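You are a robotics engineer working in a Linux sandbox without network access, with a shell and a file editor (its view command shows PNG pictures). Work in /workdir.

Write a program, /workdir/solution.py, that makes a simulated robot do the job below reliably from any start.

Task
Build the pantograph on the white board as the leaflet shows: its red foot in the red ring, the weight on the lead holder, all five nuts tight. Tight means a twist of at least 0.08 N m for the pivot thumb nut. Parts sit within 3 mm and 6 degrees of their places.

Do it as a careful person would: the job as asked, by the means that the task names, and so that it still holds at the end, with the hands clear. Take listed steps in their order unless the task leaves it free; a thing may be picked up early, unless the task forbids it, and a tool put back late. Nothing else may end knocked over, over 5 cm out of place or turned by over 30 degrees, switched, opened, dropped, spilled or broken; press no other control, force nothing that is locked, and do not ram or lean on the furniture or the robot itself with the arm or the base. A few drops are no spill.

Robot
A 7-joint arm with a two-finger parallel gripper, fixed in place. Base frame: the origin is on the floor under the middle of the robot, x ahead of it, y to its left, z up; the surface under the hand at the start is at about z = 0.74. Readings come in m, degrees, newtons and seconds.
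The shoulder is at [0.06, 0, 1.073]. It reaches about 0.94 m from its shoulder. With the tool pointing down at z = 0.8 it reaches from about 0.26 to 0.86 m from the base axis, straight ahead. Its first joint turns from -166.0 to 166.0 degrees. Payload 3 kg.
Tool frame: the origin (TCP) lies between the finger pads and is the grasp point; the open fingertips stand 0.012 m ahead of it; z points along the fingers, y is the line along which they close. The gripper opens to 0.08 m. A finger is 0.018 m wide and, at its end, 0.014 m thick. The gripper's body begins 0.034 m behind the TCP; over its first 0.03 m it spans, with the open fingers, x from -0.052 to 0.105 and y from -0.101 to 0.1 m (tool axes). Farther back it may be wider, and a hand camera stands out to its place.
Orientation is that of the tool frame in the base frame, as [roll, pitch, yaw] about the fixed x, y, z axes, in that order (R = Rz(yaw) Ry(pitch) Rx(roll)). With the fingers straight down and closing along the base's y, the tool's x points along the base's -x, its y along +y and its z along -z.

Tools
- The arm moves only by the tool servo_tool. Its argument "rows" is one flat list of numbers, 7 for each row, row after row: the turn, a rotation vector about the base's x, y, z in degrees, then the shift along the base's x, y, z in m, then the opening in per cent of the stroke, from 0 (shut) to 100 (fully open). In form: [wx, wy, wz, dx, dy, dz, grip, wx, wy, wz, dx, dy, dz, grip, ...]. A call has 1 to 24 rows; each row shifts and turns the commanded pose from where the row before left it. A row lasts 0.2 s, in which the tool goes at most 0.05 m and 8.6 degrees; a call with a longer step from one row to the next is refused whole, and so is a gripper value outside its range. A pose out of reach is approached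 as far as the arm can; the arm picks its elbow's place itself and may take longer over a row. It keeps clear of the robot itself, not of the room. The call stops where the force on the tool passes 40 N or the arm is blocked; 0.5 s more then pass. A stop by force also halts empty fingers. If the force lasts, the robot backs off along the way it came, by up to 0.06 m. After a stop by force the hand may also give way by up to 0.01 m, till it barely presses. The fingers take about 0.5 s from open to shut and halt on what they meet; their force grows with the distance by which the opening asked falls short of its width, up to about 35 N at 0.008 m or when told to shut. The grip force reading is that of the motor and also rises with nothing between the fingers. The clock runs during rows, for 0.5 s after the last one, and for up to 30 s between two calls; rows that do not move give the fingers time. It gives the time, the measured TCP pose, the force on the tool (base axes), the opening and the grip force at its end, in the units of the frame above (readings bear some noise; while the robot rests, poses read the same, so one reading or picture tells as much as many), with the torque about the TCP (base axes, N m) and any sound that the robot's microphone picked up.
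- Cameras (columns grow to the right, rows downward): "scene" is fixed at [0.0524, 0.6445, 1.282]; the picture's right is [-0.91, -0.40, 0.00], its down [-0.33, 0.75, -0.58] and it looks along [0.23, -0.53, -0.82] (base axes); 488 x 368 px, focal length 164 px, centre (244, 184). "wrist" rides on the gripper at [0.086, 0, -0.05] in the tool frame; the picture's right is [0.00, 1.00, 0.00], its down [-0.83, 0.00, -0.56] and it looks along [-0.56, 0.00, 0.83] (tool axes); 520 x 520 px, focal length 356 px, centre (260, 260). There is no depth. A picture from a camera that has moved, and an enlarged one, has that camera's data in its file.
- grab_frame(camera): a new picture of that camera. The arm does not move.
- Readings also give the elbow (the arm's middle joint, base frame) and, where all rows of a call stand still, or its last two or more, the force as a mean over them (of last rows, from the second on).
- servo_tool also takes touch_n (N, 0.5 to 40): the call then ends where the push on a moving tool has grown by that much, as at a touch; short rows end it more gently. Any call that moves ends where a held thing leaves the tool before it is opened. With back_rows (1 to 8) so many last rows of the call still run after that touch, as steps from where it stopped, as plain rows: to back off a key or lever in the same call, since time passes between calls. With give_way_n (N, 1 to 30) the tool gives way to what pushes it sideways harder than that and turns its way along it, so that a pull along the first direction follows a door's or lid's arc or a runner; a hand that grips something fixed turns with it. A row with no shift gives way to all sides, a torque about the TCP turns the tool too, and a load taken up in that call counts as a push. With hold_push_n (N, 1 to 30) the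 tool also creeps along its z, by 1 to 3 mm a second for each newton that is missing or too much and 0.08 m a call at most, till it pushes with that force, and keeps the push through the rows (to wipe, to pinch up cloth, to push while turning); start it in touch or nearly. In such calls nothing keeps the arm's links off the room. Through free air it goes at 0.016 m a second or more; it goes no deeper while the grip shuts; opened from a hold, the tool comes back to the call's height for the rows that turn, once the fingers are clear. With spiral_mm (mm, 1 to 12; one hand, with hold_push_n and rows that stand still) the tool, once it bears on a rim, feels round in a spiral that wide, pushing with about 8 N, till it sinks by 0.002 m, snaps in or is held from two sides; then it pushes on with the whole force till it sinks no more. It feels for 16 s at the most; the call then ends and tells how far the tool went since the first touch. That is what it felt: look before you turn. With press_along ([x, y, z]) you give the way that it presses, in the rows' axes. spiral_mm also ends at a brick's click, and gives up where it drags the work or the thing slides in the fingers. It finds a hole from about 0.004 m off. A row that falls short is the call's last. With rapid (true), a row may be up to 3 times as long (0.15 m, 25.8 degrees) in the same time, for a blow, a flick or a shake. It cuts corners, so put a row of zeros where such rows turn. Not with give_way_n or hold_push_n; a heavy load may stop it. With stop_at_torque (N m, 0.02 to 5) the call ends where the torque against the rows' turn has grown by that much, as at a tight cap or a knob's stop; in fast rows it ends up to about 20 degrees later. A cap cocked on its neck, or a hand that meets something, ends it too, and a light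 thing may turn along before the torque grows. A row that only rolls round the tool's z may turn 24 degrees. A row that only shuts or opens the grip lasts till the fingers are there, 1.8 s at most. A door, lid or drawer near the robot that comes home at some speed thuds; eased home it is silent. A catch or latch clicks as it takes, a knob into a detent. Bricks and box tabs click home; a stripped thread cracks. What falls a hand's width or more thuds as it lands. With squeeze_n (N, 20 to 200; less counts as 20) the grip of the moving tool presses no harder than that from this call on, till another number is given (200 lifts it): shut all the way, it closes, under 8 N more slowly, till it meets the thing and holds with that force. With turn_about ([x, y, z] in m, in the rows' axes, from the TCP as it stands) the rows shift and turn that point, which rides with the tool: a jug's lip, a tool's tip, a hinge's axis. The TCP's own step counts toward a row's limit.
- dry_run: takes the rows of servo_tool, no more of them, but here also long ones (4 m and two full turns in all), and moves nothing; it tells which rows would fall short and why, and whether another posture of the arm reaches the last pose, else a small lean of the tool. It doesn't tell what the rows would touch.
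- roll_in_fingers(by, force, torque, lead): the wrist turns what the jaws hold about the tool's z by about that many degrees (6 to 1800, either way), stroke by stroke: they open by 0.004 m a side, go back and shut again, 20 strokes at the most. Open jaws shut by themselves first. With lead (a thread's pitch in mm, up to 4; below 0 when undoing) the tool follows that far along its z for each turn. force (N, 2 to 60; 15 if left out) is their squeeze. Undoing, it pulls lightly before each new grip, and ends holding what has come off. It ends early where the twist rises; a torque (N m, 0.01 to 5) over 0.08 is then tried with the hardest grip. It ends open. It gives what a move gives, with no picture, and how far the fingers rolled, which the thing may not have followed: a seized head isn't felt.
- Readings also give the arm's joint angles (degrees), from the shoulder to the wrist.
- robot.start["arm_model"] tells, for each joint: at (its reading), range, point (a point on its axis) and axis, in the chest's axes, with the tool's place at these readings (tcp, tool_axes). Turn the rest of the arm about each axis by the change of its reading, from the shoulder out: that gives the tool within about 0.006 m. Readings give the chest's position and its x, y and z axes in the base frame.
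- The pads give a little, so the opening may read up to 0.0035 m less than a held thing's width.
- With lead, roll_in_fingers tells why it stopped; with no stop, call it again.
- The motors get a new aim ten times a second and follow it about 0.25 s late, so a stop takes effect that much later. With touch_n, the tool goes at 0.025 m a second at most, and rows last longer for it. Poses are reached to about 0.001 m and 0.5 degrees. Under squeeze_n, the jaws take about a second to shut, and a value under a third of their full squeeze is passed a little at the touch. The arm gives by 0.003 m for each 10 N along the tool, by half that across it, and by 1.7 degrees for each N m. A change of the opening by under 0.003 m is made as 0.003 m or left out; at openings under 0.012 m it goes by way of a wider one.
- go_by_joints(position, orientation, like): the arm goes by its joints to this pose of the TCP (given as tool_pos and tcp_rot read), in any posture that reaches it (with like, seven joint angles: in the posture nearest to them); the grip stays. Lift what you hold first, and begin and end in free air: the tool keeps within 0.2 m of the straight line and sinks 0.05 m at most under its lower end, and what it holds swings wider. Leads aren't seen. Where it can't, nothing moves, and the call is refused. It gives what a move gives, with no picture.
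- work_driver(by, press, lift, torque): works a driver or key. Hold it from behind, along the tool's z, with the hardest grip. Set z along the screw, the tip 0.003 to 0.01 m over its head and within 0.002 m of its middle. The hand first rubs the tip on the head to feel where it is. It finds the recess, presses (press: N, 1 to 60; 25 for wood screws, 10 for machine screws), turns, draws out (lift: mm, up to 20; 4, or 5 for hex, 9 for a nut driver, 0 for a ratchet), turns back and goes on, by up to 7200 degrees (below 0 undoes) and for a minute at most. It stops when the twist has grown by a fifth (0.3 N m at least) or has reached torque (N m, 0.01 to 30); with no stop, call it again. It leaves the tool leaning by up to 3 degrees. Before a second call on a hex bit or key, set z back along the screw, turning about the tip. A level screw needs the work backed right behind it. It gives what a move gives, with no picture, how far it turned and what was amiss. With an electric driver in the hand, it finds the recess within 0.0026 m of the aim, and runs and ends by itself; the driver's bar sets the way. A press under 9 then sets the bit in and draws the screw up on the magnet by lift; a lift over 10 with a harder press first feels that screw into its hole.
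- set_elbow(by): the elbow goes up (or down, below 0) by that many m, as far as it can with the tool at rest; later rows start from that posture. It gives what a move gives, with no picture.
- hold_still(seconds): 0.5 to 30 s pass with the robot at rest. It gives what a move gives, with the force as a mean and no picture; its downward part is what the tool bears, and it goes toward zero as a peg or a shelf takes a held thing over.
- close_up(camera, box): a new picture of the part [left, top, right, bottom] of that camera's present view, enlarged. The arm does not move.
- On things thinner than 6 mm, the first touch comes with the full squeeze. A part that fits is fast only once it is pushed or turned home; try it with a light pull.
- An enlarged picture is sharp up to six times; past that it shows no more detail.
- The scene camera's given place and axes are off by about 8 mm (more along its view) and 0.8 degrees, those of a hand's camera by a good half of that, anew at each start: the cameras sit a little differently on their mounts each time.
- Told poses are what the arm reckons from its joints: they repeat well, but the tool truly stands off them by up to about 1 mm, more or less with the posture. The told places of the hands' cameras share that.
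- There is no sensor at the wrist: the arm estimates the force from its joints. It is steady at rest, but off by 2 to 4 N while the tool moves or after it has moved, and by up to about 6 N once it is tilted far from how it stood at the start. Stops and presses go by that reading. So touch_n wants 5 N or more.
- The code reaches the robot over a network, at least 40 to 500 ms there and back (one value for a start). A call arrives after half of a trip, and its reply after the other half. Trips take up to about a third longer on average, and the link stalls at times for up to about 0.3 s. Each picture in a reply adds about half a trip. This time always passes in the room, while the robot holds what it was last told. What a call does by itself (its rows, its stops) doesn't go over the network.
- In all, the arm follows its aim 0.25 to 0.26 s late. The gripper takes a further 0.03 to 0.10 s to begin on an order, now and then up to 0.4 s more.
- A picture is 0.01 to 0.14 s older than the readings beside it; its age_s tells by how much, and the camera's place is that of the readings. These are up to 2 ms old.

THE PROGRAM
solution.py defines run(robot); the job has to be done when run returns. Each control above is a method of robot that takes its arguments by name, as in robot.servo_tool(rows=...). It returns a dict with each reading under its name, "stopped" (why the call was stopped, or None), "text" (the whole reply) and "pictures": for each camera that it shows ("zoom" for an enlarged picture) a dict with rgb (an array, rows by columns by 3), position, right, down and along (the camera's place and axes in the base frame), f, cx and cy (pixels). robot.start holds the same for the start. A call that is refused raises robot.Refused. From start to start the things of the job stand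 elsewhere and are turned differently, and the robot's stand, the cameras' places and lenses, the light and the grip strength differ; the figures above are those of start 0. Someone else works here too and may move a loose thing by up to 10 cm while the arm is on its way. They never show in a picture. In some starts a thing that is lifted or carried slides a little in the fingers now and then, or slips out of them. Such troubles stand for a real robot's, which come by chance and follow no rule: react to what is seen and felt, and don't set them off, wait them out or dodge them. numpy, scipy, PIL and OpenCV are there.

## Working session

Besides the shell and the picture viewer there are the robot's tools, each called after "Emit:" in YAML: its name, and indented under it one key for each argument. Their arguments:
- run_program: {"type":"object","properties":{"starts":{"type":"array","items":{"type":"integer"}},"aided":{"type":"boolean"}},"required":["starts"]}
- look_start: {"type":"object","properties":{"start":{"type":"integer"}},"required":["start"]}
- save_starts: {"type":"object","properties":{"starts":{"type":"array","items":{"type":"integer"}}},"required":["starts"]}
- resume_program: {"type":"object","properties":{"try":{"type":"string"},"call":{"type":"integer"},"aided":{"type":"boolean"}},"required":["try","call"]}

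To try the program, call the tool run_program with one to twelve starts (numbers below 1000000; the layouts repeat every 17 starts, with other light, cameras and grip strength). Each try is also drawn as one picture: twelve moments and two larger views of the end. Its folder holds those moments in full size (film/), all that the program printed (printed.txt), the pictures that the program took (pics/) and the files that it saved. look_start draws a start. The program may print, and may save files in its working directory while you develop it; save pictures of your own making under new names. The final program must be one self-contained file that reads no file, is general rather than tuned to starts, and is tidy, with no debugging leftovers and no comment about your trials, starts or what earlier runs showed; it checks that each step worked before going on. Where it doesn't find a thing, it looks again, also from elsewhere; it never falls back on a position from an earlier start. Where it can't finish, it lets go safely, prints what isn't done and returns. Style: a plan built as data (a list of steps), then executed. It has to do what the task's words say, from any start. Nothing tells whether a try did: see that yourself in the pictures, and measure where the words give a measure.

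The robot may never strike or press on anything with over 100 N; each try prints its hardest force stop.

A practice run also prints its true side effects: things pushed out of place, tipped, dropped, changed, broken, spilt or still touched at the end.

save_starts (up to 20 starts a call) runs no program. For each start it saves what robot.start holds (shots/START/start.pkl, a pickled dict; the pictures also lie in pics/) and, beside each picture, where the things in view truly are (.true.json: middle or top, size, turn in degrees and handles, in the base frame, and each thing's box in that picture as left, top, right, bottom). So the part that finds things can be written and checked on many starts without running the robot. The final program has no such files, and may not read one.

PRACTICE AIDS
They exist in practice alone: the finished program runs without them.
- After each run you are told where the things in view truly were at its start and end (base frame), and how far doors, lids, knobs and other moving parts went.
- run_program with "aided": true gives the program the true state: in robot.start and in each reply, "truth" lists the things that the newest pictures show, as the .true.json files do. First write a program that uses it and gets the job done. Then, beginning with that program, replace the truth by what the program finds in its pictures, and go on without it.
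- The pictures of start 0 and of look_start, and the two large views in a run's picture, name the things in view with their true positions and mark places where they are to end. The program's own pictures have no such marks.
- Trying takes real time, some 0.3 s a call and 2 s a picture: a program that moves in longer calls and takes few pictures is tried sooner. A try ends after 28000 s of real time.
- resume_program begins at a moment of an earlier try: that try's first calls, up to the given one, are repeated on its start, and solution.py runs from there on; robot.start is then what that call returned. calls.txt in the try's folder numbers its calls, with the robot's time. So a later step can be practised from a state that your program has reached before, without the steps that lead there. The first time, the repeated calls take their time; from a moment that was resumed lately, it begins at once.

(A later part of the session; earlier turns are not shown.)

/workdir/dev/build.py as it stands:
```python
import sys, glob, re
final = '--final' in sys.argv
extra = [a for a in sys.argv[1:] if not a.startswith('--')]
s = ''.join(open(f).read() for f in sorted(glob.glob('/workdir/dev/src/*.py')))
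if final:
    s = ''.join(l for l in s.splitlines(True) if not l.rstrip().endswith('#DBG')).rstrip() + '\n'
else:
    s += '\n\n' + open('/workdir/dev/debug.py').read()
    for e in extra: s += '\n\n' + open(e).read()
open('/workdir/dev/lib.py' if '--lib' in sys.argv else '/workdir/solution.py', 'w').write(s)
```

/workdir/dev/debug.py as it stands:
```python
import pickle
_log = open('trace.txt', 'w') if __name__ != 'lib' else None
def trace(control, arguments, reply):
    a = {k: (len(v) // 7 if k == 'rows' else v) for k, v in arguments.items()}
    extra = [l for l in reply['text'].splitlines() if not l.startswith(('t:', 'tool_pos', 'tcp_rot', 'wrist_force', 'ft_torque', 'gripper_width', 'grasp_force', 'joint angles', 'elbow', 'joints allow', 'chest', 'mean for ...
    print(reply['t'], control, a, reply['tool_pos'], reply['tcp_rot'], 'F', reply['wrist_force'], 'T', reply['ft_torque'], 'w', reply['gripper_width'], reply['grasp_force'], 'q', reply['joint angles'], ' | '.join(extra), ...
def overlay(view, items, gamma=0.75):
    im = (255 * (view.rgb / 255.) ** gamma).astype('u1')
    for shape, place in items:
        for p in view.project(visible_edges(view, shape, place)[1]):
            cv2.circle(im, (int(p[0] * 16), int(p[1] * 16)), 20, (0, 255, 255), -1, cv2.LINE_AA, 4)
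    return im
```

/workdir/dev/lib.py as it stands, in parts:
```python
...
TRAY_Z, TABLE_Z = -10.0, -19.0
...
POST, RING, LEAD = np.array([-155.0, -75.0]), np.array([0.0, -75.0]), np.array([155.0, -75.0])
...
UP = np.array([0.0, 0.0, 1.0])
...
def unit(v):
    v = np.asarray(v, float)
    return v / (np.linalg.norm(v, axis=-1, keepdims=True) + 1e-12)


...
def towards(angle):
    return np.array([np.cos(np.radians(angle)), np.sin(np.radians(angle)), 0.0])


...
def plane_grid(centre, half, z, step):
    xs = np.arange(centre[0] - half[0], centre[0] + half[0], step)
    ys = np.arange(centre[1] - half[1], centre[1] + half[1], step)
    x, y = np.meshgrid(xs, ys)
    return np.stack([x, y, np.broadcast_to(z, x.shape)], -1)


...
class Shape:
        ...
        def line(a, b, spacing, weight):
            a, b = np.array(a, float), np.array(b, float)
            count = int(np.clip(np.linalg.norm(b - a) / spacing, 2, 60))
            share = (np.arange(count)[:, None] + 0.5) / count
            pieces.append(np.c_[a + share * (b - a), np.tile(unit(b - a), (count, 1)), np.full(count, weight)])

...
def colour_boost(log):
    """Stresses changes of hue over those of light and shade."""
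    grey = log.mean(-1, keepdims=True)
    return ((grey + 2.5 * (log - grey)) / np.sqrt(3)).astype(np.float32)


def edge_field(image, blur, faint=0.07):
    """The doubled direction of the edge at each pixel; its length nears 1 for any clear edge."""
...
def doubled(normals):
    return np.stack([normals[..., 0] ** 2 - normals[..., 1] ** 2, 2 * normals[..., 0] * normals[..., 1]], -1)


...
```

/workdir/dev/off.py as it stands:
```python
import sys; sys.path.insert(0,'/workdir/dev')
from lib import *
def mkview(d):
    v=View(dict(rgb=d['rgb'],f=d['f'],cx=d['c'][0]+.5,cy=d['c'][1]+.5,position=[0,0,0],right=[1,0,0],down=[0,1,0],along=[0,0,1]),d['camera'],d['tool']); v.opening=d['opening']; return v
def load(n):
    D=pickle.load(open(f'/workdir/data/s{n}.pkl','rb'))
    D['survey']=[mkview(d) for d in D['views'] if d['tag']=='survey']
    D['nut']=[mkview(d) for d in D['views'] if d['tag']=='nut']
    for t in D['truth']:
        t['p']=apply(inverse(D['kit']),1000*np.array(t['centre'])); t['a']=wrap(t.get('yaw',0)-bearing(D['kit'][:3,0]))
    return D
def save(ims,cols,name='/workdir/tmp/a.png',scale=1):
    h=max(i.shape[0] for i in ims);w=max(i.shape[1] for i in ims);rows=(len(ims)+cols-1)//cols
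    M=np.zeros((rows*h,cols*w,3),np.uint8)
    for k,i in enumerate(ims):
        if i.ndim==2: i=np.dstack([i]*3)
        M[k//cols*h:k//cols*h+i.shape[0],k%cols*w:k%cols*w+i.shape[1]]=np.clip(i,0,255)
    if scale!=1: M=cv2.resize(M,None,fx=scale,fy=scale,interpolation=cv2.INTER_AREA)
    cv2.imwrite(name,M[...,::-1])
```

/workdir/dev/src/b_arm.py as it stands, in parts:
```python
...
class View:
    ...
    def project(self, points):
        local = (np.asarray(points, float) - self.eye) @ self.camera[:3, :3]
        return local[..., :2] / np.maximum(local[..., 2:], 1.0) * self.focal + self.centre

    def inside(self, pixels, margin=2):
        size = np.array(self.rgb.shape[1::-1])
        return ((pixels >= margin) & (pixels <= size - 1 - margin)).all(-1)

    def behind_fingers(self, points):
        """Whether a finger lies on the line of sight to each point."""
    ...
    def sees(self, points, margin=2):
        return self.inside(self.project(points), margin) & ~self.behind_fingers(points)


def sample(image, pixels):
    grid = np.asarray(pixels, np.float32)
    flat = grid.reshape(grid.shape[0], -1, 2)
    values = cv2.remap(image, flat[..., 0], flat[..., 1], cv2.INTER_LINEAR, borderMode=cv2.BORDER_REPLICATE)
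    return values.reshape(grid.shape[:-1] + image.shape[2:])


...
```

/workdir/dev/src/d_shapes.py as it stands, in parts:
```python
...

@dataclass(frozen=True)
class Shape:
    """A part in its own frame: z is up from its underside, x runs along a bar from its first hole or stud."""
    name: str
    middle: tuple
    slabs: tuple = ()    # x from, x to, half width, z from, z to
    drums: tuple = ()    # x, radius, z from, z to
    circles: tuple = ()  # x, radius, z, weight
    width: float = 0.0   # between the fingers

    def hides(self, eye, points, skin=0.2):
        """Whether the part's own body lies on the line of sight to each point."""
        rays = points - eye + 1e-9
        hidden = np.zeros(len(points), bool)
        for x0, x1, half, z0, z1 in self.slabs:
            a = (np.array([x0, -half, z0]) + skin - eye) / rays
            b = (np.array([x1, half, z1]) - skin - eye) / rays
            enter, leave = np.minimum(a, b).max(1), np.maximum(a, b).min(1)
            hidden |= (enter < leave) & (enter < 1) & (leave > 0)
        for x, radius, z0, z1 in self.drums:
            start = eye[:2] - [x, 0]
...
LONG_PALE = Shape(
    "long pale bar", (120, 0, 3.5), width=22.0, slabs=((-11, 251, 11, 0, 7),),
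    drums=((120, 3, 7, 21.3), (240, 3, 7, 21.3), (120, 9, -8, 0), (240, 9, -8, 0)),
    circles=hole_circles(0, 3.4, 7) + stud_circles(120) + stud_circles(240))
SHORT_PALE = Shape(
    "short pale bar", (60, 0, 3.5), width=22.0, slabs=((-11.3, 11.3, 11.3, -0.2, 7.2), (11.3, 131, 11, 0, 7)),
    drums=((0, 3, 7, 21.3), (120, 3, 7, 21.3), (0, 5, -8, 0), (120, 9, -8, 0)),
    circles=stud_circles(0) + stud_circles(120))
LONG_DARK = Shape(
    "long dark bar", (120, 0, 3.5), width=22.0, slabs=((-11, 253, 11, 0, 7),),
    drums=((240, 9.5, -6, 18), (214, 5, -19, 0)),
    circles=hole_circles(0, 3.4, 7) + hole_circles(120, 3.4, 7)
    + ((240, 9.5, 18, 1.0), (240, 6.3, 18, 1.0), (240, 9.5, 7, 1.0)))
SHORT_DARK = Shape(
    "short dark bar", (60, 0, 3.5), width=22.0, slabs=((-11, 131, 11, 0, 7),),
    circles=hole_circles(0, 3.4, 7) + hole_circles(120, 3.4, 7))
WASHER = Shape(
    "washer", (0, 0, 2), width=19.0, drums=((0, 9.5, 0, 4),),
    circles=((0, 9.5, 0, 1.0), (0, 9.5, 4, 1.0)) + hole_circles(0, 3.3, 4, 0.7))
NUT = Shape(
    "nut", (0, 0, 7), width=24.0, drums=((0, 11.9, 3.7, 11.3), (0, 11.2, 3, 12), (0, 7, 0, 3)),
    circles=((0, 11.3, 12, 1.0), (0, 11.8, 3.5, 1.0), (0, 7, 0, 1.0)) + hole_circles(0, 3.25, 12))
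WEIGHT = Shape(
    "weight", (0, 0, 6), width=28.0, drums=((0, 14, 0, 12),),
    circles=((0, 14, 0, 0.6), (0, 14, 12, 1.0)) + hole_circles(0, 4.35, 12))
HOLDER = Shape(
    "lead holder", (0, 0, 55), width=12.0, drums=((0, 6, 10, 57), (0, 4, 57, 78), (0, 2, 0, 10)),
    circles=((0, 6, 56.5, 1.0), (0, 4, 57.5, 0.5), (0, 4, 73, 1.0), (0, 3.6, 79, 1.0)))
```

View /workdir/start0/pics/000_scene.png

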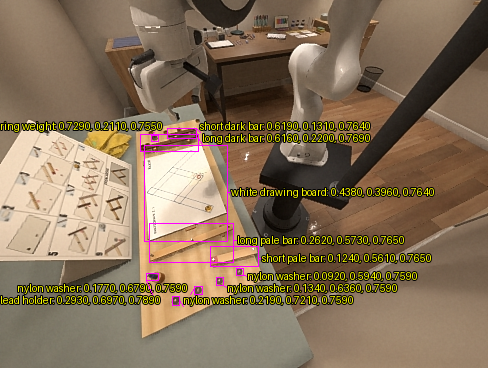

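```bash
cd /workdir && cat > tmp/t1.py <<'E'
import sys; sys.path.insert(0,'/workdir/dev')
from off import *
D=load(34)
for t in D['truth']: print(t['name'], t['p'].round(1), round(t['a'],1), t.get('tilt'), t.get('size'))
print(D['kit'])
ims=[v.rgb for v in D['survey']]
save(ims,2)
E
python3 tmp/t1.py
```

```text
long pale bar [-249.8    1.4    6.4] 90.1 0 [0.262, 0.022, 0.031]
short pale bar [-338.8 -104.8    6.4] -97.9 0 [0.142, 0.022, 0.031]
long dark bar [250.1   2.6  10.4] 90.1 0 [0.264, 0.022, 0.037]
short dark bar [315.2 -58.1   5.4] 90.1 0 [0.142, 0.022, 0.007]
ring weight [336.3  76.2  -3.6] 127.1 0 [0.028, 0.028, 0.012]
pivot thumb nut [357.6 -49.6  -3.6] -158.9 0 [0.024, 0.024, 0.012]
pivot thumb nut [360.4  18.3  -3.6] -163.9 0 [0.024, 0.024, 0.012]
pivot thumb nut [383.7  89.7  -3.6] -104.9 0 [0.024, 0.024, 0.012]
pivot thumb nut [290.3 112.2  -3.6] 94.1 0 [0.024, 0.024, 0.012]
white drawing board [-0.2  0.9  5.4] 0.1 0 [0.39, 0.262, 0.03]
pantograph kit board [-0.2  0.9  1.4] 0.1 0 [0.86, 0.33, 0.041]
pantograph leaflet [-16.8 285.9 114.4] 0.1 0 [0.42, 0.193, 0.265]
yellow t-shirt [379.9 298.3   3.4] 45.1 None None
nylon washer [-385.    75.5    0.4] 0.1 0 [0.019, 0.019, 0.004]
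lead holder [-315.7  110.9   30.4] 0.1 0 [0.012, 0.012, 0.08]
nylon washer [-384.8 -104.1    0.4] 0.1 0 [0.019, 0.019, 0.004]
nylon washer [-384.8  -44.7    0.4] 0.1 0 [0.019, 0.019, 0.004]
nylon washer [-384.9   16.1    0.4] 0.1 0 [0.019, 0.019, 0.004]
pivot thumb nut [ 399.5 -157.8   -3.6] -86.9 0 [0.024, 0.024, 0.012]
[[ 7.06383934e-01  7.07828891e-01  0.00000000e+00  4.37493499e+02]
 [-7.07828891e-01  7.06383934e-01  0.00000000e+00  3.95194107e+02]
 [ 0.00000000e+00  0.00000000e+00  1.00000000e+00  7.58576302e+02]
 [ 0.00000000e+00  0.00000000e+00  0.00000000e+00  1.00000000e+00]]
```

View /workdir/tmp/a.png

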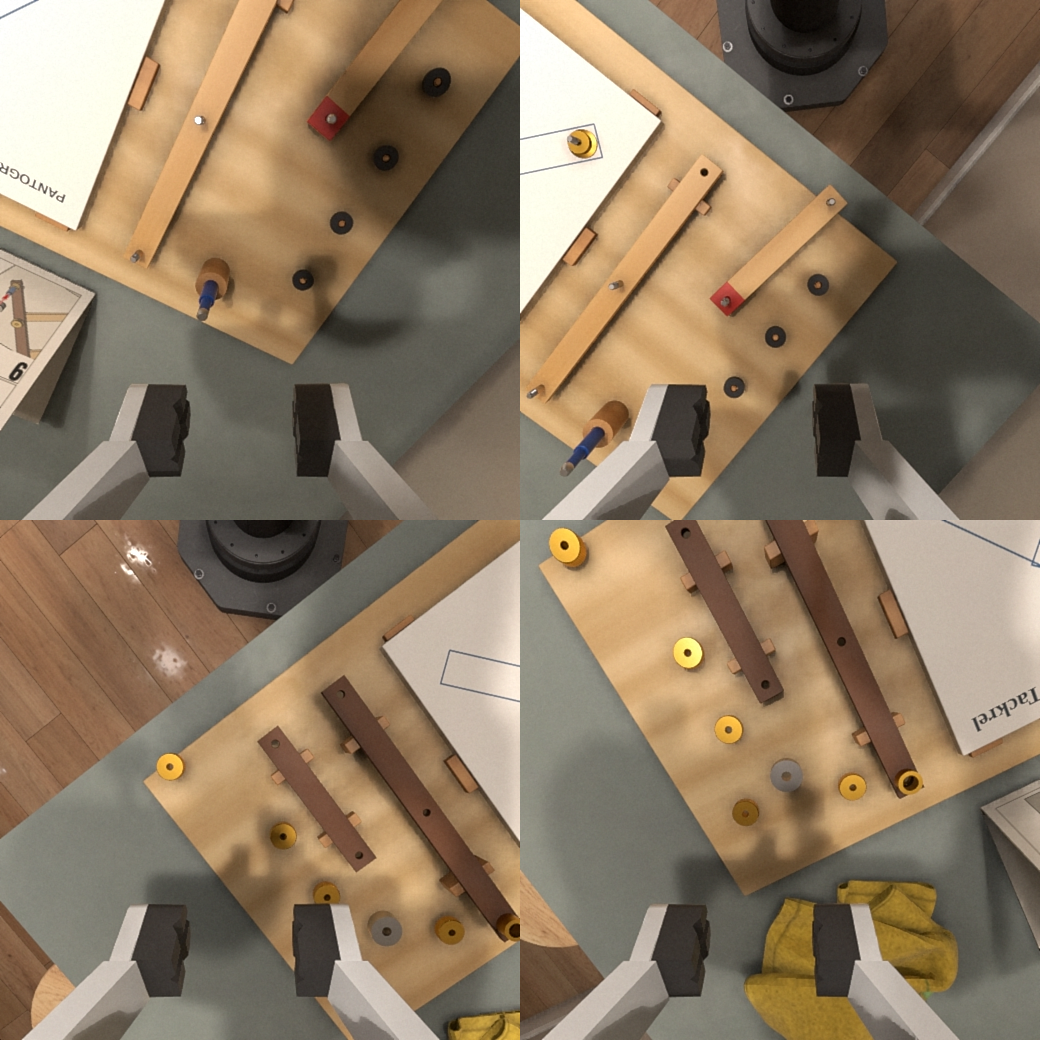

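```bash
cd /workdir && cat > tmp/t2.py <<'E'
import sys; sys.path.insert(0,'/workdir/dev')
from off import *
ims=[]
for z,cx in ((-2,-320),(6,320)):
  st=[]
  for n in range(34,51):
    D=load(n)
    g=plane_grid((cx,-10),(140,200),z,0.5)
    for v in D['survey']:
        ok=v.sees(g)
        if ok.mean()<0.3: continue
        im=sample(v.rgb.astype('f4'),v.project(g)); im[~ok]=np.nan
        im*=150/np.nanmedian(im[...,0])
        st.append(im)
  m=np.nan_to_num(np.nanmedian(st,0)).clip(0,255).astype('u1')[::-1].copy()
  for x in range(-460,461,20):
    u=int((x-(cx-140))*2); cv2.line(m,(u,0),(u,8),(255,255,255)); cv2.line(m,(u,790),(u,800),(255,255,255))
    if x%40==0: cv2.putText(m,str(x),(u-12,20),0,0.35,(255,255,255))
  for y in range(-200,200,20):
    u=int(799-(y+210)*2); cv2.line(m,(0,u),(8,u),(255,255,255)); cv2.putText(m,str(y),(10,u+4),0,0.35,(255,255,255))
  ims.append(m)
save(ims,2)
E
python3 tmp/t2.py 2>&1 | grep -v -i warn
```

```text
(no output)
```

View /workdir/tmp/a.png

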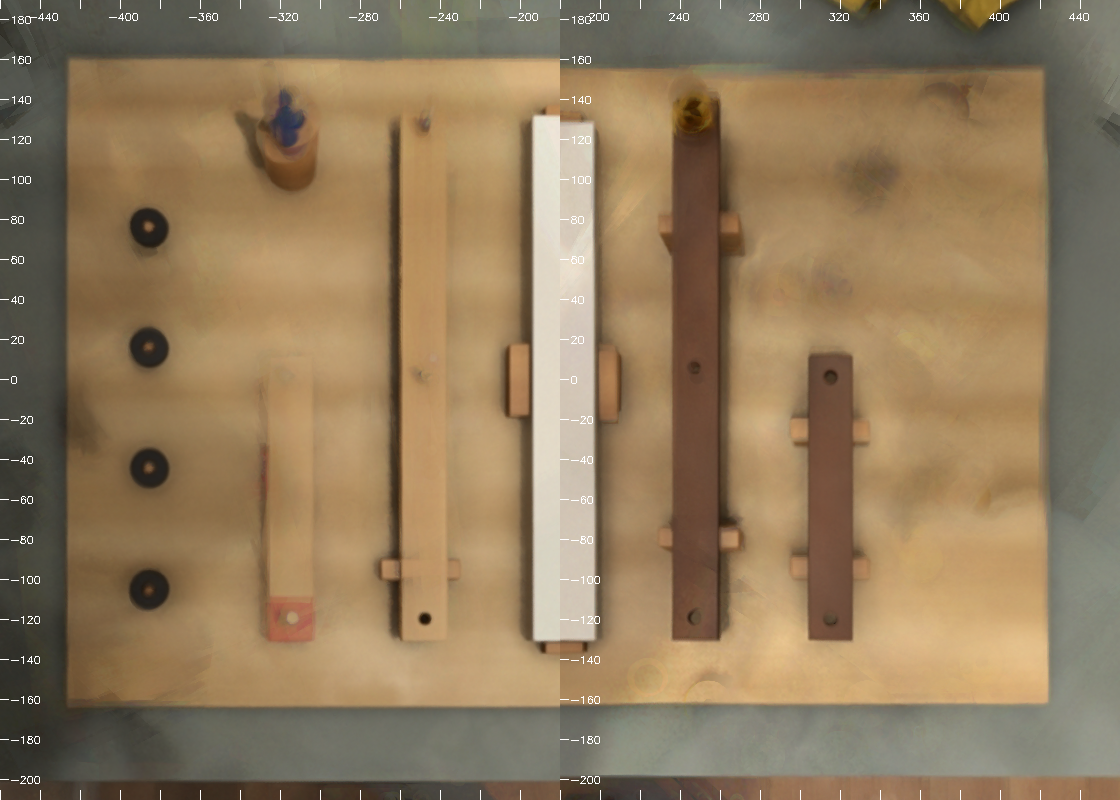

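```bash
cd /workdir
cat > tmp/t3.py <<'E'
import sys; sys.path.insert(0,'/workdir/dev')
from off import *
import matplotlib; matplotlib.use('Agg')
E
python3 tmp/t3.py 2>&1 | tail -1
cat > tmp/t3.py <<'E'
import sys; sys.path.insert(0,'/workdir/dev')
from off import *
from collections import defaultdict
S=defaultdict(list)
for n in range(34,51):
    D=load(n)
    refs=[]
    for v in D['survey']:
        g=np.concatenate([plane_grid((s*320,0),(105,160),-10,5).reshape(-1,3) for s in (-1,1)])
        g=g[v.sees(g)]
        c=sample(v.log,v.project(g)[None])[0]
        ref=np.array([np.median(c[:,0]-c[:,1]),np.median(c[:,1]-c[:,2]),np.percentile(c[:,1],70)])
        refs.append(ref)
        def add(name,p):
            p=p[v.sees(p)]
            if len(p)<4: return
            c=sample(v.log,v.project(p)[None])[0]
            S[name].append(np.median(np.c_[c[:,0]-c[:,1],c[:,1]-c[:,2],c[:,1]],0)-ref)
        for k in range(0,len(g)-6,40): add('tray',g[k:k+4])
        for x in range(-400,400,80): add('table',plane_grid((x,-185),(4,4),-19,2).reshape(-1,3))
        for x in (-180,180): add('board',plane_grid((x,40),(4,4),0,2).reshape(-1,3))
        add('cloth',plane_grid((380,260),(24,24),0,4).reshape(-1,3))
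        for t in D['truth']:
            nm=t['name']
            if t.get('tilt'): continue
            ring=lambda r,z: t['p']+np.array([r*towards(a)+z*UP for a in range(0,360,30)])
            if 'nut' in nm: add(nm,ring(8,6))
            elif 'weight' in nm: add(nm,ring(9,6))
            elif 'washer' in nm: add(nm,ring(6.5,2))
            elif 'holder' in nm: add(nm,t['p']+np.array([z*UP for z in (0,3,6,9,12)]))
            elif 'bar' in nm: add(nm,t['p']+np.array([s*towards(t['a'])+UP*{'long dark bar':7.5,'short dark bar':3.5}.get(nm,-0.5) for s in (-40,-30,-20,20,30,40)]))
    print(n,np.round(np.mean(refs,0),2),np.round(np.std(refs,0),2))
for k,v in S.items():
    v=np.array(v); print(f'{k:18s}',len(v),*[np.percentile(v[:,i],[0,5,50,95,100]).round(2) for i in range(3)])
E
python3 tmp/t3.py
```

```text
ModuleNotFoundError: No module named 'matplotlib'
34 [0.22 0.32 5.11] [0.01 0.02 0.05]
35 [0.2  0.32 4.99] [0.   0.01 0.1 ]
36 [0.15 0.33 5.07] [0.01 0.02 0.07]
37 [0.2  0.33 5.01] [0.01 0.01 0.06]
38 [0.2  0.3  5.23] [0.01 0.02 0.07]
39 [0.21 0.31 4.96] [0.01 0.02 0.12]
40 [0.15 0.29 5.12] [0.   0.01 0.1 ]
41 [0.21 0.36 5.12] [0.01 0.02 0.08]
42 [0.21 0.35 4.82] [0.   0.02 0.12]
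43 [0.19 0.34 5.04] [0.01 0.01 0.04]
44 [0.22 0.34 5.17] [0.   0.01 0.1 ]
45 [0.22 0.35 4.97] [0.   0.01 0.05]
46 [0.18 0.31 5.14] [0.01 0.02 0.06]
47 [0.19 0.3  4.94] [0.01 0.02 0.06]
48 [0.2  0.35 4.86] [0.   0.01 0.05]
49 [0.21 0.31 5.13] [0.   0.01 0.05]
50 [0.21 0.36 5.18] [0.   0.01 0.06]
tray               3922 [-0.24 -0.04  0.    0.13  0.8 ] [-0.65 -0.08 -0.    0.07  0.93] [-1.79 -0.75 -0.12  0.15  0.4 ]
board              68 [-0.23 -0.21 -0.16 -0.13 -0.13] [-0.32 -0.28 -0.26 -0.22 -0.22] [-0.23  0.08  0.35  0.55  0.59]
long pale bar      33 [0.01 0.02 0.04 0.06 0.07] [-0.02 -0.01  0.04  0.11  0.11] [-0.08 -0.05  0.02  0.14  0.17]
short pale bar     24 [-0.01  0.01  0.02  0.07  0.07] [-0.01  0.    0.02  0.07  0.11] [-0.44 -0.4   0.02  0.08  0.11]
nylon washer       122 [-0.16 -0.15 -0.14 -0.1  -0.08] [-0.31 -0.3  -0.27 -0.22 -0.19] [-1.89 -1.72 -1.22 -0.95 -0.87]
lead holder        20 [-0.48 -0.45 -0.35 -0.16 -0.14] [-0.81 -0.8  -0.74 -0.58 -0.55] [-1.04 -1.03 -0.91 -0.67 -0.67]
table              134 [-0.22 -0.22 -0.21 -0.19  0.24] [-0.33 -0.26 -0.24 -0.21 -0.  ] [-1.14 -0.83 -0.18 -0.02  0.56]
long dark bar      34 [0.12 0.13 0.15 0.17 0.18] [-0.08 -0.07 -0.05 -0.03 -0.03] [-0.9  -0.87 -0.66 -0.56 -0.53]
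short dark bar     34 [0.1  0.1  0.13 0.14 0.14] [-0.11 -0.1  -0.08 -0.06 -0.03] [-0.85 -0.81 -0.58 -0.48 -0.48]
ring weight        30 [-0.19 -0.14 -0.11 -0.09 -0.08] [-0.27 -0.26 -0.2  -0.16 -0.14] [-0.91 -0.73 -0.45  0.23  0.29]
pivot thumb nut    118 [-0.22 -0.18  0.11  0.15  0.17] [-0.33  0.14  0.64  0.75  0.79] [-1.14 -0.84 -0.35  0.4   0.71]
cloth              15 [-0.    0.    0.03  0.05  0.06] [0.59 0.6  0.61 0.64 0.66] [-0.72 -0.64 -0.36  0.06  0.12]
```

```bash
cd /workdir && python3 - <<'E'
import re
p='dev/src/d_shapes.py'; s=open(p).read()
s=s.replace('''@dataclass(frozen=True)
class Shape:''','''@dataclass(frozen=True, eq=False)
class Shape:''')
s=s.replace('''    width: float = 0.0   # between the fingers
''','''    width: float = 0.0   # between the fingers
    colour: str = ""
    marks: tuple = ()    # x, radius, z and colour of rings that tell its ends apart
    top: float = 0.0     # height of its top face over the floor, as it lies in the kit
''')
s=s.replace('"long pale bar", (120, 0, 3.5), width=22.0,','"long pale bar", (120, 0, 3.5), width=22.0, colour="pale", top=15.0,\n   ')
s=s.replace('"short pale bar", (60, 0, 3.5), width=22.0,','"short pale bar", (60, 0, 3.5), width=22.0, colour="pale", top=15.0, marks=((0, 8, 7, "red"),),\n   ')
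s=s.replace('"long dark bar", (120, 0, 3.5), width=22.0,','"long dark bar", (120, 0, 3.5), width=22.0, colour="dark", top=28.0, marks=((240, 8, 18, "brass"),),\n   ')
s=s.replace('"short dark bar", (60, 0, 3.5), width=22.0,','"short dark bar", (60, 0, 3.5), width=22.0, colour="dark", top=19.0,\n   ')
s=s.replace('"washer", (0, 0, 2), width=19.0,','"washer", (0, 0, 2), width=19.0, colour="black", top=12.0,')
s=s.replace('"nut", (0, 0, 7), width=24.0,','"nut", (0, 0, 7), width=24.0, colour="brass", top=12.0,\n   ')
s=s.replace('"weight", (0, 0, 6), width=28.0,','"weight", (0, 0, 6), width=28.0, colour="grey", top=12.0,')
s=s.replace('"lead holder", (0, 0, 55), width=12.0,','"lead holder", (0, 0, 48), width=12.0, colour="blue", top=48.0,\n   ')
open(p,'w').write(s)
E
cat > dev/src/f_spot.py <<'E'
# ---------------------------------------------------------------------------------------------
# Spotting parts in wide views
# ---------------------------------------------------------------------------------------------

SEARCH_LOW, SEARCH_HIGH = np.array([-520.0, -235.0]), np.array([520.0, 240.0])

# Log red over green, green over blue and green, against those of the tray, and their spreads.
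COLOURS = {
    "pale": ((0.04, 0.04, -0.1), (0.08, 0.10, 0.7)),
    "dark": ((0.14, -0.06, -0.7), (0.06, 0.08, 0.45)),
    "brass": ((0.08, 0.65, -0.3), (0.15, 0.24, 0.9)),
    "grey": ((-0.11, -0.20, -0.4), (0.055, 0.08, 0.6)),
    "black": ((-0.14, -0.27, -1.4), (0.08, 0.10, 0.4)),
    "blue": ((-0.38, -0.78, -0.9), (0.22, 0.2, 0.7)),
    "red": ((0.8, -0.3, -0.9), (0.3, 0.25, 0.9)),
}


def tones(log):
    return np.stack([log[..., 0] - log[..., 1], log[..., 1] - log[..., 2], log[..., 1]], -1)


def tray_tone(views):
    """The colour of the bare tray, which all other colours are judged against."""
    points = np.concatenate([plane_grid((x, 0), (105, 160), TRAY_Z, 5).reshape(-1, 3) for x in (-320, 320)])
    seen = np.concatenate([tones(sample(v.log, v.project(points)[None])[0])[v.sees(points)] for v in views])
    return np.array([np.median(seen[:, 0]), np.median(seen[:, 1]), np.percentile(seen[:, 2], 70)])


def likeness(log, colour, tone):
    middle, spread = COLOURS[colour]
    return np.exp(-0.5 * (((tones(log) - tone - middle) / spread) ** 2).sum(-1)).astype(np.float32)


def colour_at(views, points, colour, tone):
    """How like the colour these points are, in the view where they are most like it."""
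    values = [likeness(sample(v.log, v.project(points)[None])[0], colour, tone)[v.sees(points)] for v in views]
    return max([float(v.mean()) for v in values if len(v) >= 3], default=0.0)


def overhead(view, z, step):
    """The view redrawn from above on a level plane: its grid, log colours, edge field and what shows."""
    coarse = plane_grid((SEARCH_LOW + SEARCH_HIGH) / 2, (SEARCH_HIGH - SEARCH_LOW) / 2, z, 10.0).reshape(-1, 3)
    covered = coarse[view.inside(view.project(coarse))]
    low, high = covered[:, :2].min(0), covered[:, :2].max(0)
    grid = plane_grid((low + high) / 2, (high - low) / 2 + 10, z, step)
    log = sample(view.log, view.project(grid))
    shown = cv2.erode(view.sees(grid).astype(np.float32), np.ones((5, 5), np.uint8))
    return grid, log, edge_field(colour_boost(log), 1.0) * shown[..., None], shown


def peaks(score, least, apart, most=12):
    score, found = score.copy(), []
    while len(found) < most and score.max() > least:
        row, column = np.unravel_index(score.argmax(), score.shape)
        found.append((float(score[row, column]), row, column))
        cv2.circle(score, (int(column), int(row)), int(apart), -1.0, -1)
    return found


def spot_round(view, shape, tone):
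    """Scores and middles of what looks like this round part, by its colour and its rim."""
    grid, log, field, shown = overhead(view, TRAY_Z + shape.top, 1.0)
    radius = shape.width / 2
    x, y = np.meshgrid(*[np.arange(-24.0, 25.0)] * 2)
    distance = np.hypot(x, y) + 1e-6

    def mean_over(image, mask, weights=1.0):
        kernel = (mask * weights / mask.sum()).astype(np.float32)
        return cv2.filter2D(image, -1, kernel, borderType=cv2.BORDER_CONSTANT)

    like = likeness(log, shape.colour, tone) * shown
    score = (mean_over(like, (distance < radius - 1) & (distance > 0.4 * radius))
             - mean_over(like, (distance > radius + 5) & (distance < radius + 9)))
    if shape is not HOLDER:
        wanted = doubled(np.dstack([x, y]) / distance[..., None])
        score += sum(mean_over(field[..., k], np.abs(distance - radius) < 0.8, wanted[..., k]) for k in (0, 1))
    return [(value, grid[row, column], 0.0) for value, row, column in peaks(score, 0.3, 1.5 * radius + 4)]


def spot_bar(view, shape, tone, step=1.5):
    """Scores, middles and bearings of what looks like this bar, by its four edges and its colour."""
    grid, log, field, shown = overhead(view, TRAY_Z + shape.top, step)
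    like = likeness(log, shape.colour, tone) * shown
    length, half = (shape.slabs[-1][1] - shape.slabs[0][0]) / step, shape.width / 2 / step
    rows, columns = like.shape
    size = int(np.hypot(rows, columns))
    best, yaws = np.zeros(like.shape, np.float32), np.zeros(like.shape)
    for yaw in np.arange(0, 180, 180 / length * 1.5):
        warp = cv2.getRotationMatrix2D((columns / 2, rows / 2), yaw, 1.0)
        warp[:, 2] += ((size - columns) / 2, (size - rows) / 2)
        ends = cv2.warpAffine(field @ doubled(towards(yaw)).astype(np.float32), warp, (size, size))
        sides = cv2.blur(-ends, (int(length), 1))
        ends = cv2.blur(ends, (3, int(2 * half)))
        sides = [np.roll(sides, round(k * half), 0) for k in (-1, 1)]
        ends = [np.roll(ends, round(k * length / 2), 1) for k in (-1, 1)]
        inner = cv2.blur(cv2.warpAffine(like, warp, (size, size)), (int(length), int(1.5 * half)))
        score = (0.4 * sum(sides) + 0.5 * np.minimum(*sides) + 0.3 * sum(ends)) * np.minimum(2 * inner, 1)
        score = cv2.warpAffine(score, warp, (columns, rows), flags=cv2.WARP_INVERSE_MAP | cv2.INTER_LINEAR)
        yaws[score > best] = yaw
        best = np.maximum(best, score)
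    return [(value, grid[row, column], yaws[row, column]) for value, row, column in peaks(best, 0.35, 20, 5)]


E
python3 dev/build.py --lib
cat > tmp/t4.py <<'E'
import sys,time; sys.path.insert(0,'/workdir/dev')
from off import *
names={'long pale bar':LONG_PALE,'short pale bar':SHORT_PALE,'long dark bar':LONG_DARK,'short dark bar':SHORT_DARK,'nylon washer':WASHER,'pivot thumb nut':NUT,'ring weight':WEIGHT,'lead holder':HOLDER}
from collections import defaultdict
T=defaultdict(list);F=defaultdict(list);tm=defaultdict(float)
for n in map(int,sys.argv[1:]):
    D=load(n); V=D['survey']; tone=tray_tone(V)
    for nm,sh in names.items():
        tr=[t for t in D['truth'] if t['name']==nm]
        t0=time.time()
        c=[(s,p,y) for v in V for s,p,y in (spot_bar if sh.slabs else spot_round)(v,sh,tone)]
        tm[nm]+=time.time()-t0
        for t in tr:
            T[nm].append((round(max([s for s,p,y in c if np.linalg.norm((p-t['p'])[:2])<12],default=0),2),n))
        for s,p,y in c:
            if all(np.linalg.norm((p-t['p'])[:2])>=(25 if sh.slabs else 14) for t in tr): F[nm].append((round(s,2),n,*[int(q) for q in p[:2]]))
for nm in names:
    print(nm,round(tm[nm],1),'\n  true',sorted(T[nm])[:9],'\n  false',sorted(F[nm])[::-1][:9])
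E
python3 tmp/t4.py $(seq 34 50)
```

```text
long pale bar 23.7 
  true [(1.04, 44), (1.15, 48), (1.18, 36), (1.18, 40), (1.19, 34), (1.2, 38), (1.21, 46), (1.21, 50), (1.22, 39)] 
  false [(1.14, 50, -249, 28), (1.14, 47, -249, -32), (1.14, 40, -249, 26), (1.14, 39, -249, -32), (1.13, 48, -249, 27), (1.13, 44, -249, 27), (1.12, 48, -249, -32), (1.12, 46, -249, -32), (1.12, 38, -249, -33)]
short pale bar 14.0 
  true [(0.96, 49), (1.17, 42), (1.17, 45), (1.22, 35), (1.24, 39), (1.25, 43), (1.27, 41), (1.28, 37), (1.31, 47)] 
  false [(1.34, 43, -239, -114), (1.32, 37, -225, 32), (1.3, 49, -249, 138), (1.27, 45, -236, -102), (1.27, 42, -242, -135), (1.27, 41, -258, 120), (1.27, 37, -231, -90), (1.26, 37, -225, 32), (1.25, 36, -249, 66)]
long dark bar 22.4 
  true [(1.17, 43), (1.17, 44), (1.17, 48), (1.2, 40), (1.21, 38), (1.21, 49), (1.24, 45), (1.24, 50), (1.26, 42)] 
  false [(1.3, 43, 250, -27), (1.3, 38, 250, -29), (1.22, 46, 250, -29), (1.2, 41, 250, -29), (1.18, 34, 250, -29), (1.16, 36, 250, -29), (1.15, 50, 250, -29), (1.15, 49, 249, -29), (1.14, 48, 251, -30)]
short dark bar 13.8 
  true [(1.27, 39), (1.27, 42), (1.34, 44), (1.41, 48), (1.42, 41), (1.43, 37), (1.44, 40), (1.44, 45), (1.44, 46)] 
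  false [(1.35, 45, 247, -60), (1.35, 43, 247, -60), (1.34, 39, 247, -60), (1.32, 41, 247, -60), (1.32, 38, 248, -60), (1.31, 49, 248, -60), (1.31, 46, 247, -60), (1.31, 36, 247, -59), (1.3, 47, 248, -59)]
nylon washer 10.5 
  true [(1.36, 50), (1.4, 35), (1.41, 38), (1.42, 43), (1.43, 49), (1.44, 38), (1.46, 37), (1.46, 39), (1.46, 41)] 
  false [(0.95, 47, 391, -142), (0.94, 48, 356, -137), (0.94, 47, 355, 13), (0.94, 40, 281, -189), (0.94, 37, 223, -150), (0.94, 35, 365, -83), (0.94, 34, 399, -158), (0.94, 34, 359, 18), (0.93, 42, 384, -145)]
pivot thumb nut 10.7 
  true [(0.74, 44), (0.75, 46), (0.81, 46), (0.82, 50), (0.93, 36), (0.93, 40), (0.96, 36), (0.96, 45), (0.97, 45)] 
  false [(1.57, 37, 224, -149), (1.48, 47, -154, -75), (1.48, 38, -154, -75), (1.46, 45, -155, -74), (1.46, 42, -154, -75), (1.46, 37, -154, -74), (1.46, 35, -154, -74), (1.45, 48, -154, -75), (1.45, 43, -154, -74)]
ring weight 10.4 
  true [(1.17, 36), (1.24, 43), (1.42, 46), (1.49, 42), (1.54, 35), (1.54, 39), (1.59, 40), (1.59, 50), (1.71, 38)] 
  false [(0.93, 44, 373, -58), (0.93, 34, 344, -229), (0.92, 48, 383, 44), (0.92, 48, 293, 49), (0.92, 44, 375, -60), (0.92, 44, 340, 80), (0.92, 35, 313, 42), (0.91, 49, 375, -51), (0.91, 43, 340, -229)]
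lead holder 8.0 
  true [(0.32, 49), (0.33, 50), (0.59, 40), (0.63, 37), (0.68, 45), (0.69, 35), (0.7, 43), (0.74, 44), (0.74, 48)] 
  false []
```

```bash
cd /workdir && python3 - <<'E'
p='dev/src/f_spot.py'; s=open(p).read()
a=s.index('def overhead'); b=s.index('def peaks')
s=s[:a]+'''def overhead(views, shape, tone, step):
    """The views redrawn from above at the height of the shape's top: grid, likeness of colour and edge field."""
    z = TRAY_Z + shape.top
    coarse = plane_grid((SEARCH_LOW + SEARCH_HIGH) / 2, (SEARCH_HIGH - SEARCH_LOW) / 2, z, 10.0).reshape(-1, 3)
    covered = coarse[np.any([view.inside(view.project(coarse)) for view in views], 0)]
    low, high = covered[:, :2].min(0), covered[:, :2].max(0)
    grid = plane_grid((low + high) / 2, (high - low) / 2 + 10, z, step)
    layers, total = 0.0, 1e-6
    for view in views:
        log = sample(view.log, view.project(grid))
        shown = cv2.erode(view.sees(grid).astype(np.float32), np.ones((5, 5), np.uint8))
        weight = (shown * unit(view.eye - grid)[..., 2] ** 8)[..., None].astype(np.float32)
        layers = layers + weight * np.dstack([likeness(log, shape.colour, tone), edge_field(colour_boost(log), 1.0)])
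        total = total + weight
    layers = layers / total
    return grid, layers[..., 0].copy(), layers[..., 1:].copy()


'''+s[b:]
s=s.replace('def spot_round(view, shape','def spot_round(views, shape').replace('def spot_bar(view, shape','def spot_bar(views, shape')
s=s.replace('grid, log, field, shown = overhead(view, TRAY_Z + shape.top, 1.0)','grid, like, field = overhead(views, shape, tone, 1.0)')
s=s.replace('grid, log, field, shown = overhead(view, TRAY_Z + shape.top, step)','grid, like, field = overhead(views, shape, tone, step)')
s=s.replace('    like = likeness(log, shape.colour, tone) * shown\n','')
open(p,'w').write(s)
p='dev/src/b_arm.py'; s=open(p).read()
s=s.replace('''        return self.inside(self.project(points), margin) & ~self.behind_fingers(points)
''','''        points = np.asarray(points, float)
        shown = np.array(self.inside(self.project(points), margin))
        shown[shown] = ~self.behind_fingers(points[shown])
        return shown
''')
open(p,'w').write(s)
p='tmp/t4.py'; s=open(p).read()
s=s.replace("c=[(s,p,y) for v in V for s,p,y in (spot_bar if sh.slabs else spot_round)(v,sh,tone)]","c=(spot_bar if sh.slabs else spot_round)(V,sh,tone)")
s=s.replace("            if all(np","            if np.linalg.norm(p[:2]-POST)>10 and all(np")
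open(p,'w').write(s)
E
python3 dev/build.py --lib;python3 tmp/t4.py $(seq 34 50)
```

```text
long pale bar 21.5 
  true [(1.21, 44), (1.25, 36), (1.25, 40), (1.26, 39), (1.27, 46), (1.27, 47), (1.27, 48), (1.28, 34), (1.3, 38)] 
  false [(1.15, 47, -249, -32), (1.15, 46, -249, -32), (1.14, 34, -249, -32), (1.13, 48, -249, -32), (1.13, 39, -249, -32), (1.12, 36, -249, -32), (1.11, 50, -249, -32), (1.11, 40, -249, -32), (1.1, 38, -249, -33)]
short pale bar 14.2 
  true [(1.2, 50), (1.26, 35), (1.26, 47), (1.27, 39), (1.27, 49), (1.28, 42), (1.31, 41), (1.33, 43), (1.34, 37)] 
  false [(1.31, 43, -239, -114), (1.28, 49, -249, 137), (1.27, 37, -225, 32), (1.25, 37, -231, -92), (1.24, 45, -236, -102), (1.24, 41, -258, 119), (1.24, 35, -236, 149), (1.23, 42, -242, -135), (1.23, 34, -249, -62)]
long dark bar 21.6 
  true [(1.36, 44), (1.38, 35), (1.39, 42), (1.4, 41), (1.42, 48), (1.43, 37), (1.43, 40), (1.43, 45), (1.43, 50)] 
  false [(1.19, 41, 250, -29), (1.19, 38, 250, -29), (1.17, 46, 250, -29), (1.15, 42, 250, -29), (1.15, 36, 250, -29), (1.14, 49, 250, -29), (1.14, 43, 250, -29), (1.14, 34, 250, -29), (1.13, 47, 250, -29)]
short dark bar 13.8 
  true [(1.34, 34), (1.34, 46), (1.35, 36), (1.38, 39), (1.38, 47), (1.39, 35), (1.39, 38), (1.39, 43), (1.41, 45)] 
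  false [(1.31, 38, 247, -60), (1.28, 50, 248, -60), (1.28, 39, 247, -60), (1.26, 45, 248, -60), (1.26, 36, 247, -59), (1.25, 44, 248, -60), (1.25, 43, 247, -59), (1.25, 41, 248, -60), (1.24, 49, 248, -60)]
nylon washer 14.6 
  true [(1.31, 35), (1.35, 37), (1.35, 41), (1.36, 50), (1.37, 42), (1.4, 42), (1.41, 35), (1.41, 38), (1.42, 43)] 
  false [(0.94, 47, 391, -142), (0.94, 40, 281, -189), (0.94, 37, 223, -150), (0.93, 36, 320, -188), (0.93, 35, 365, -83), (0.92, 48, 356, -138), (0.92, 47, 359, 66), (0.92, 43, 361, -90), (0.92, 42, 384, -145)]
pivot thumb nut 14.1 
  true [(0.74, 44), (0.75, 46), (0.81, 46), (0.82, 50), (0.93, 40), (0.94, 36), (0.96, 36), (0.96, 45), (0.97, 45)] 
  false [(1.57, 37, 224, -149), (1.29, 43, 246, 130), (1.27, 45, 248, 133), (1.26, 50, 248, 132), (1.25, 49, 248, 132), (1.25, 48, 250, 138), (1.22, 42, 247, 135), (1.22, 35, 248, 140), (1.2, 41, 246, 137)]
ring weight 14.3 
  true [(1.22, 36), (1.32, 43), (1.33, 38), (1.42, 46), (1.49, 50), (1.52, 42), (1.54, 39), (1.56, 35), (1.57, 40)] 
  false [(0.93, 34, 344, -229), (0.92, 48, 383, 44), (0.91, 44, 374, -59), (0.91, 43, 340, -229), (0.91, 38, 346, -226), (0.91, 37, 347, -229), (0.9, 43, 385, 42), (0.89, 49, 362, 25), (0.89, 48, 368, -68)]
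lead holder 12.9 
  true [(0, 38), (0.32, 49), (0.33, 50), (0.39, 43), (0.59, 40), (0.63, 37), (0.68, 45), (0.69, 35), (0.74, 44)] 
  false []
```

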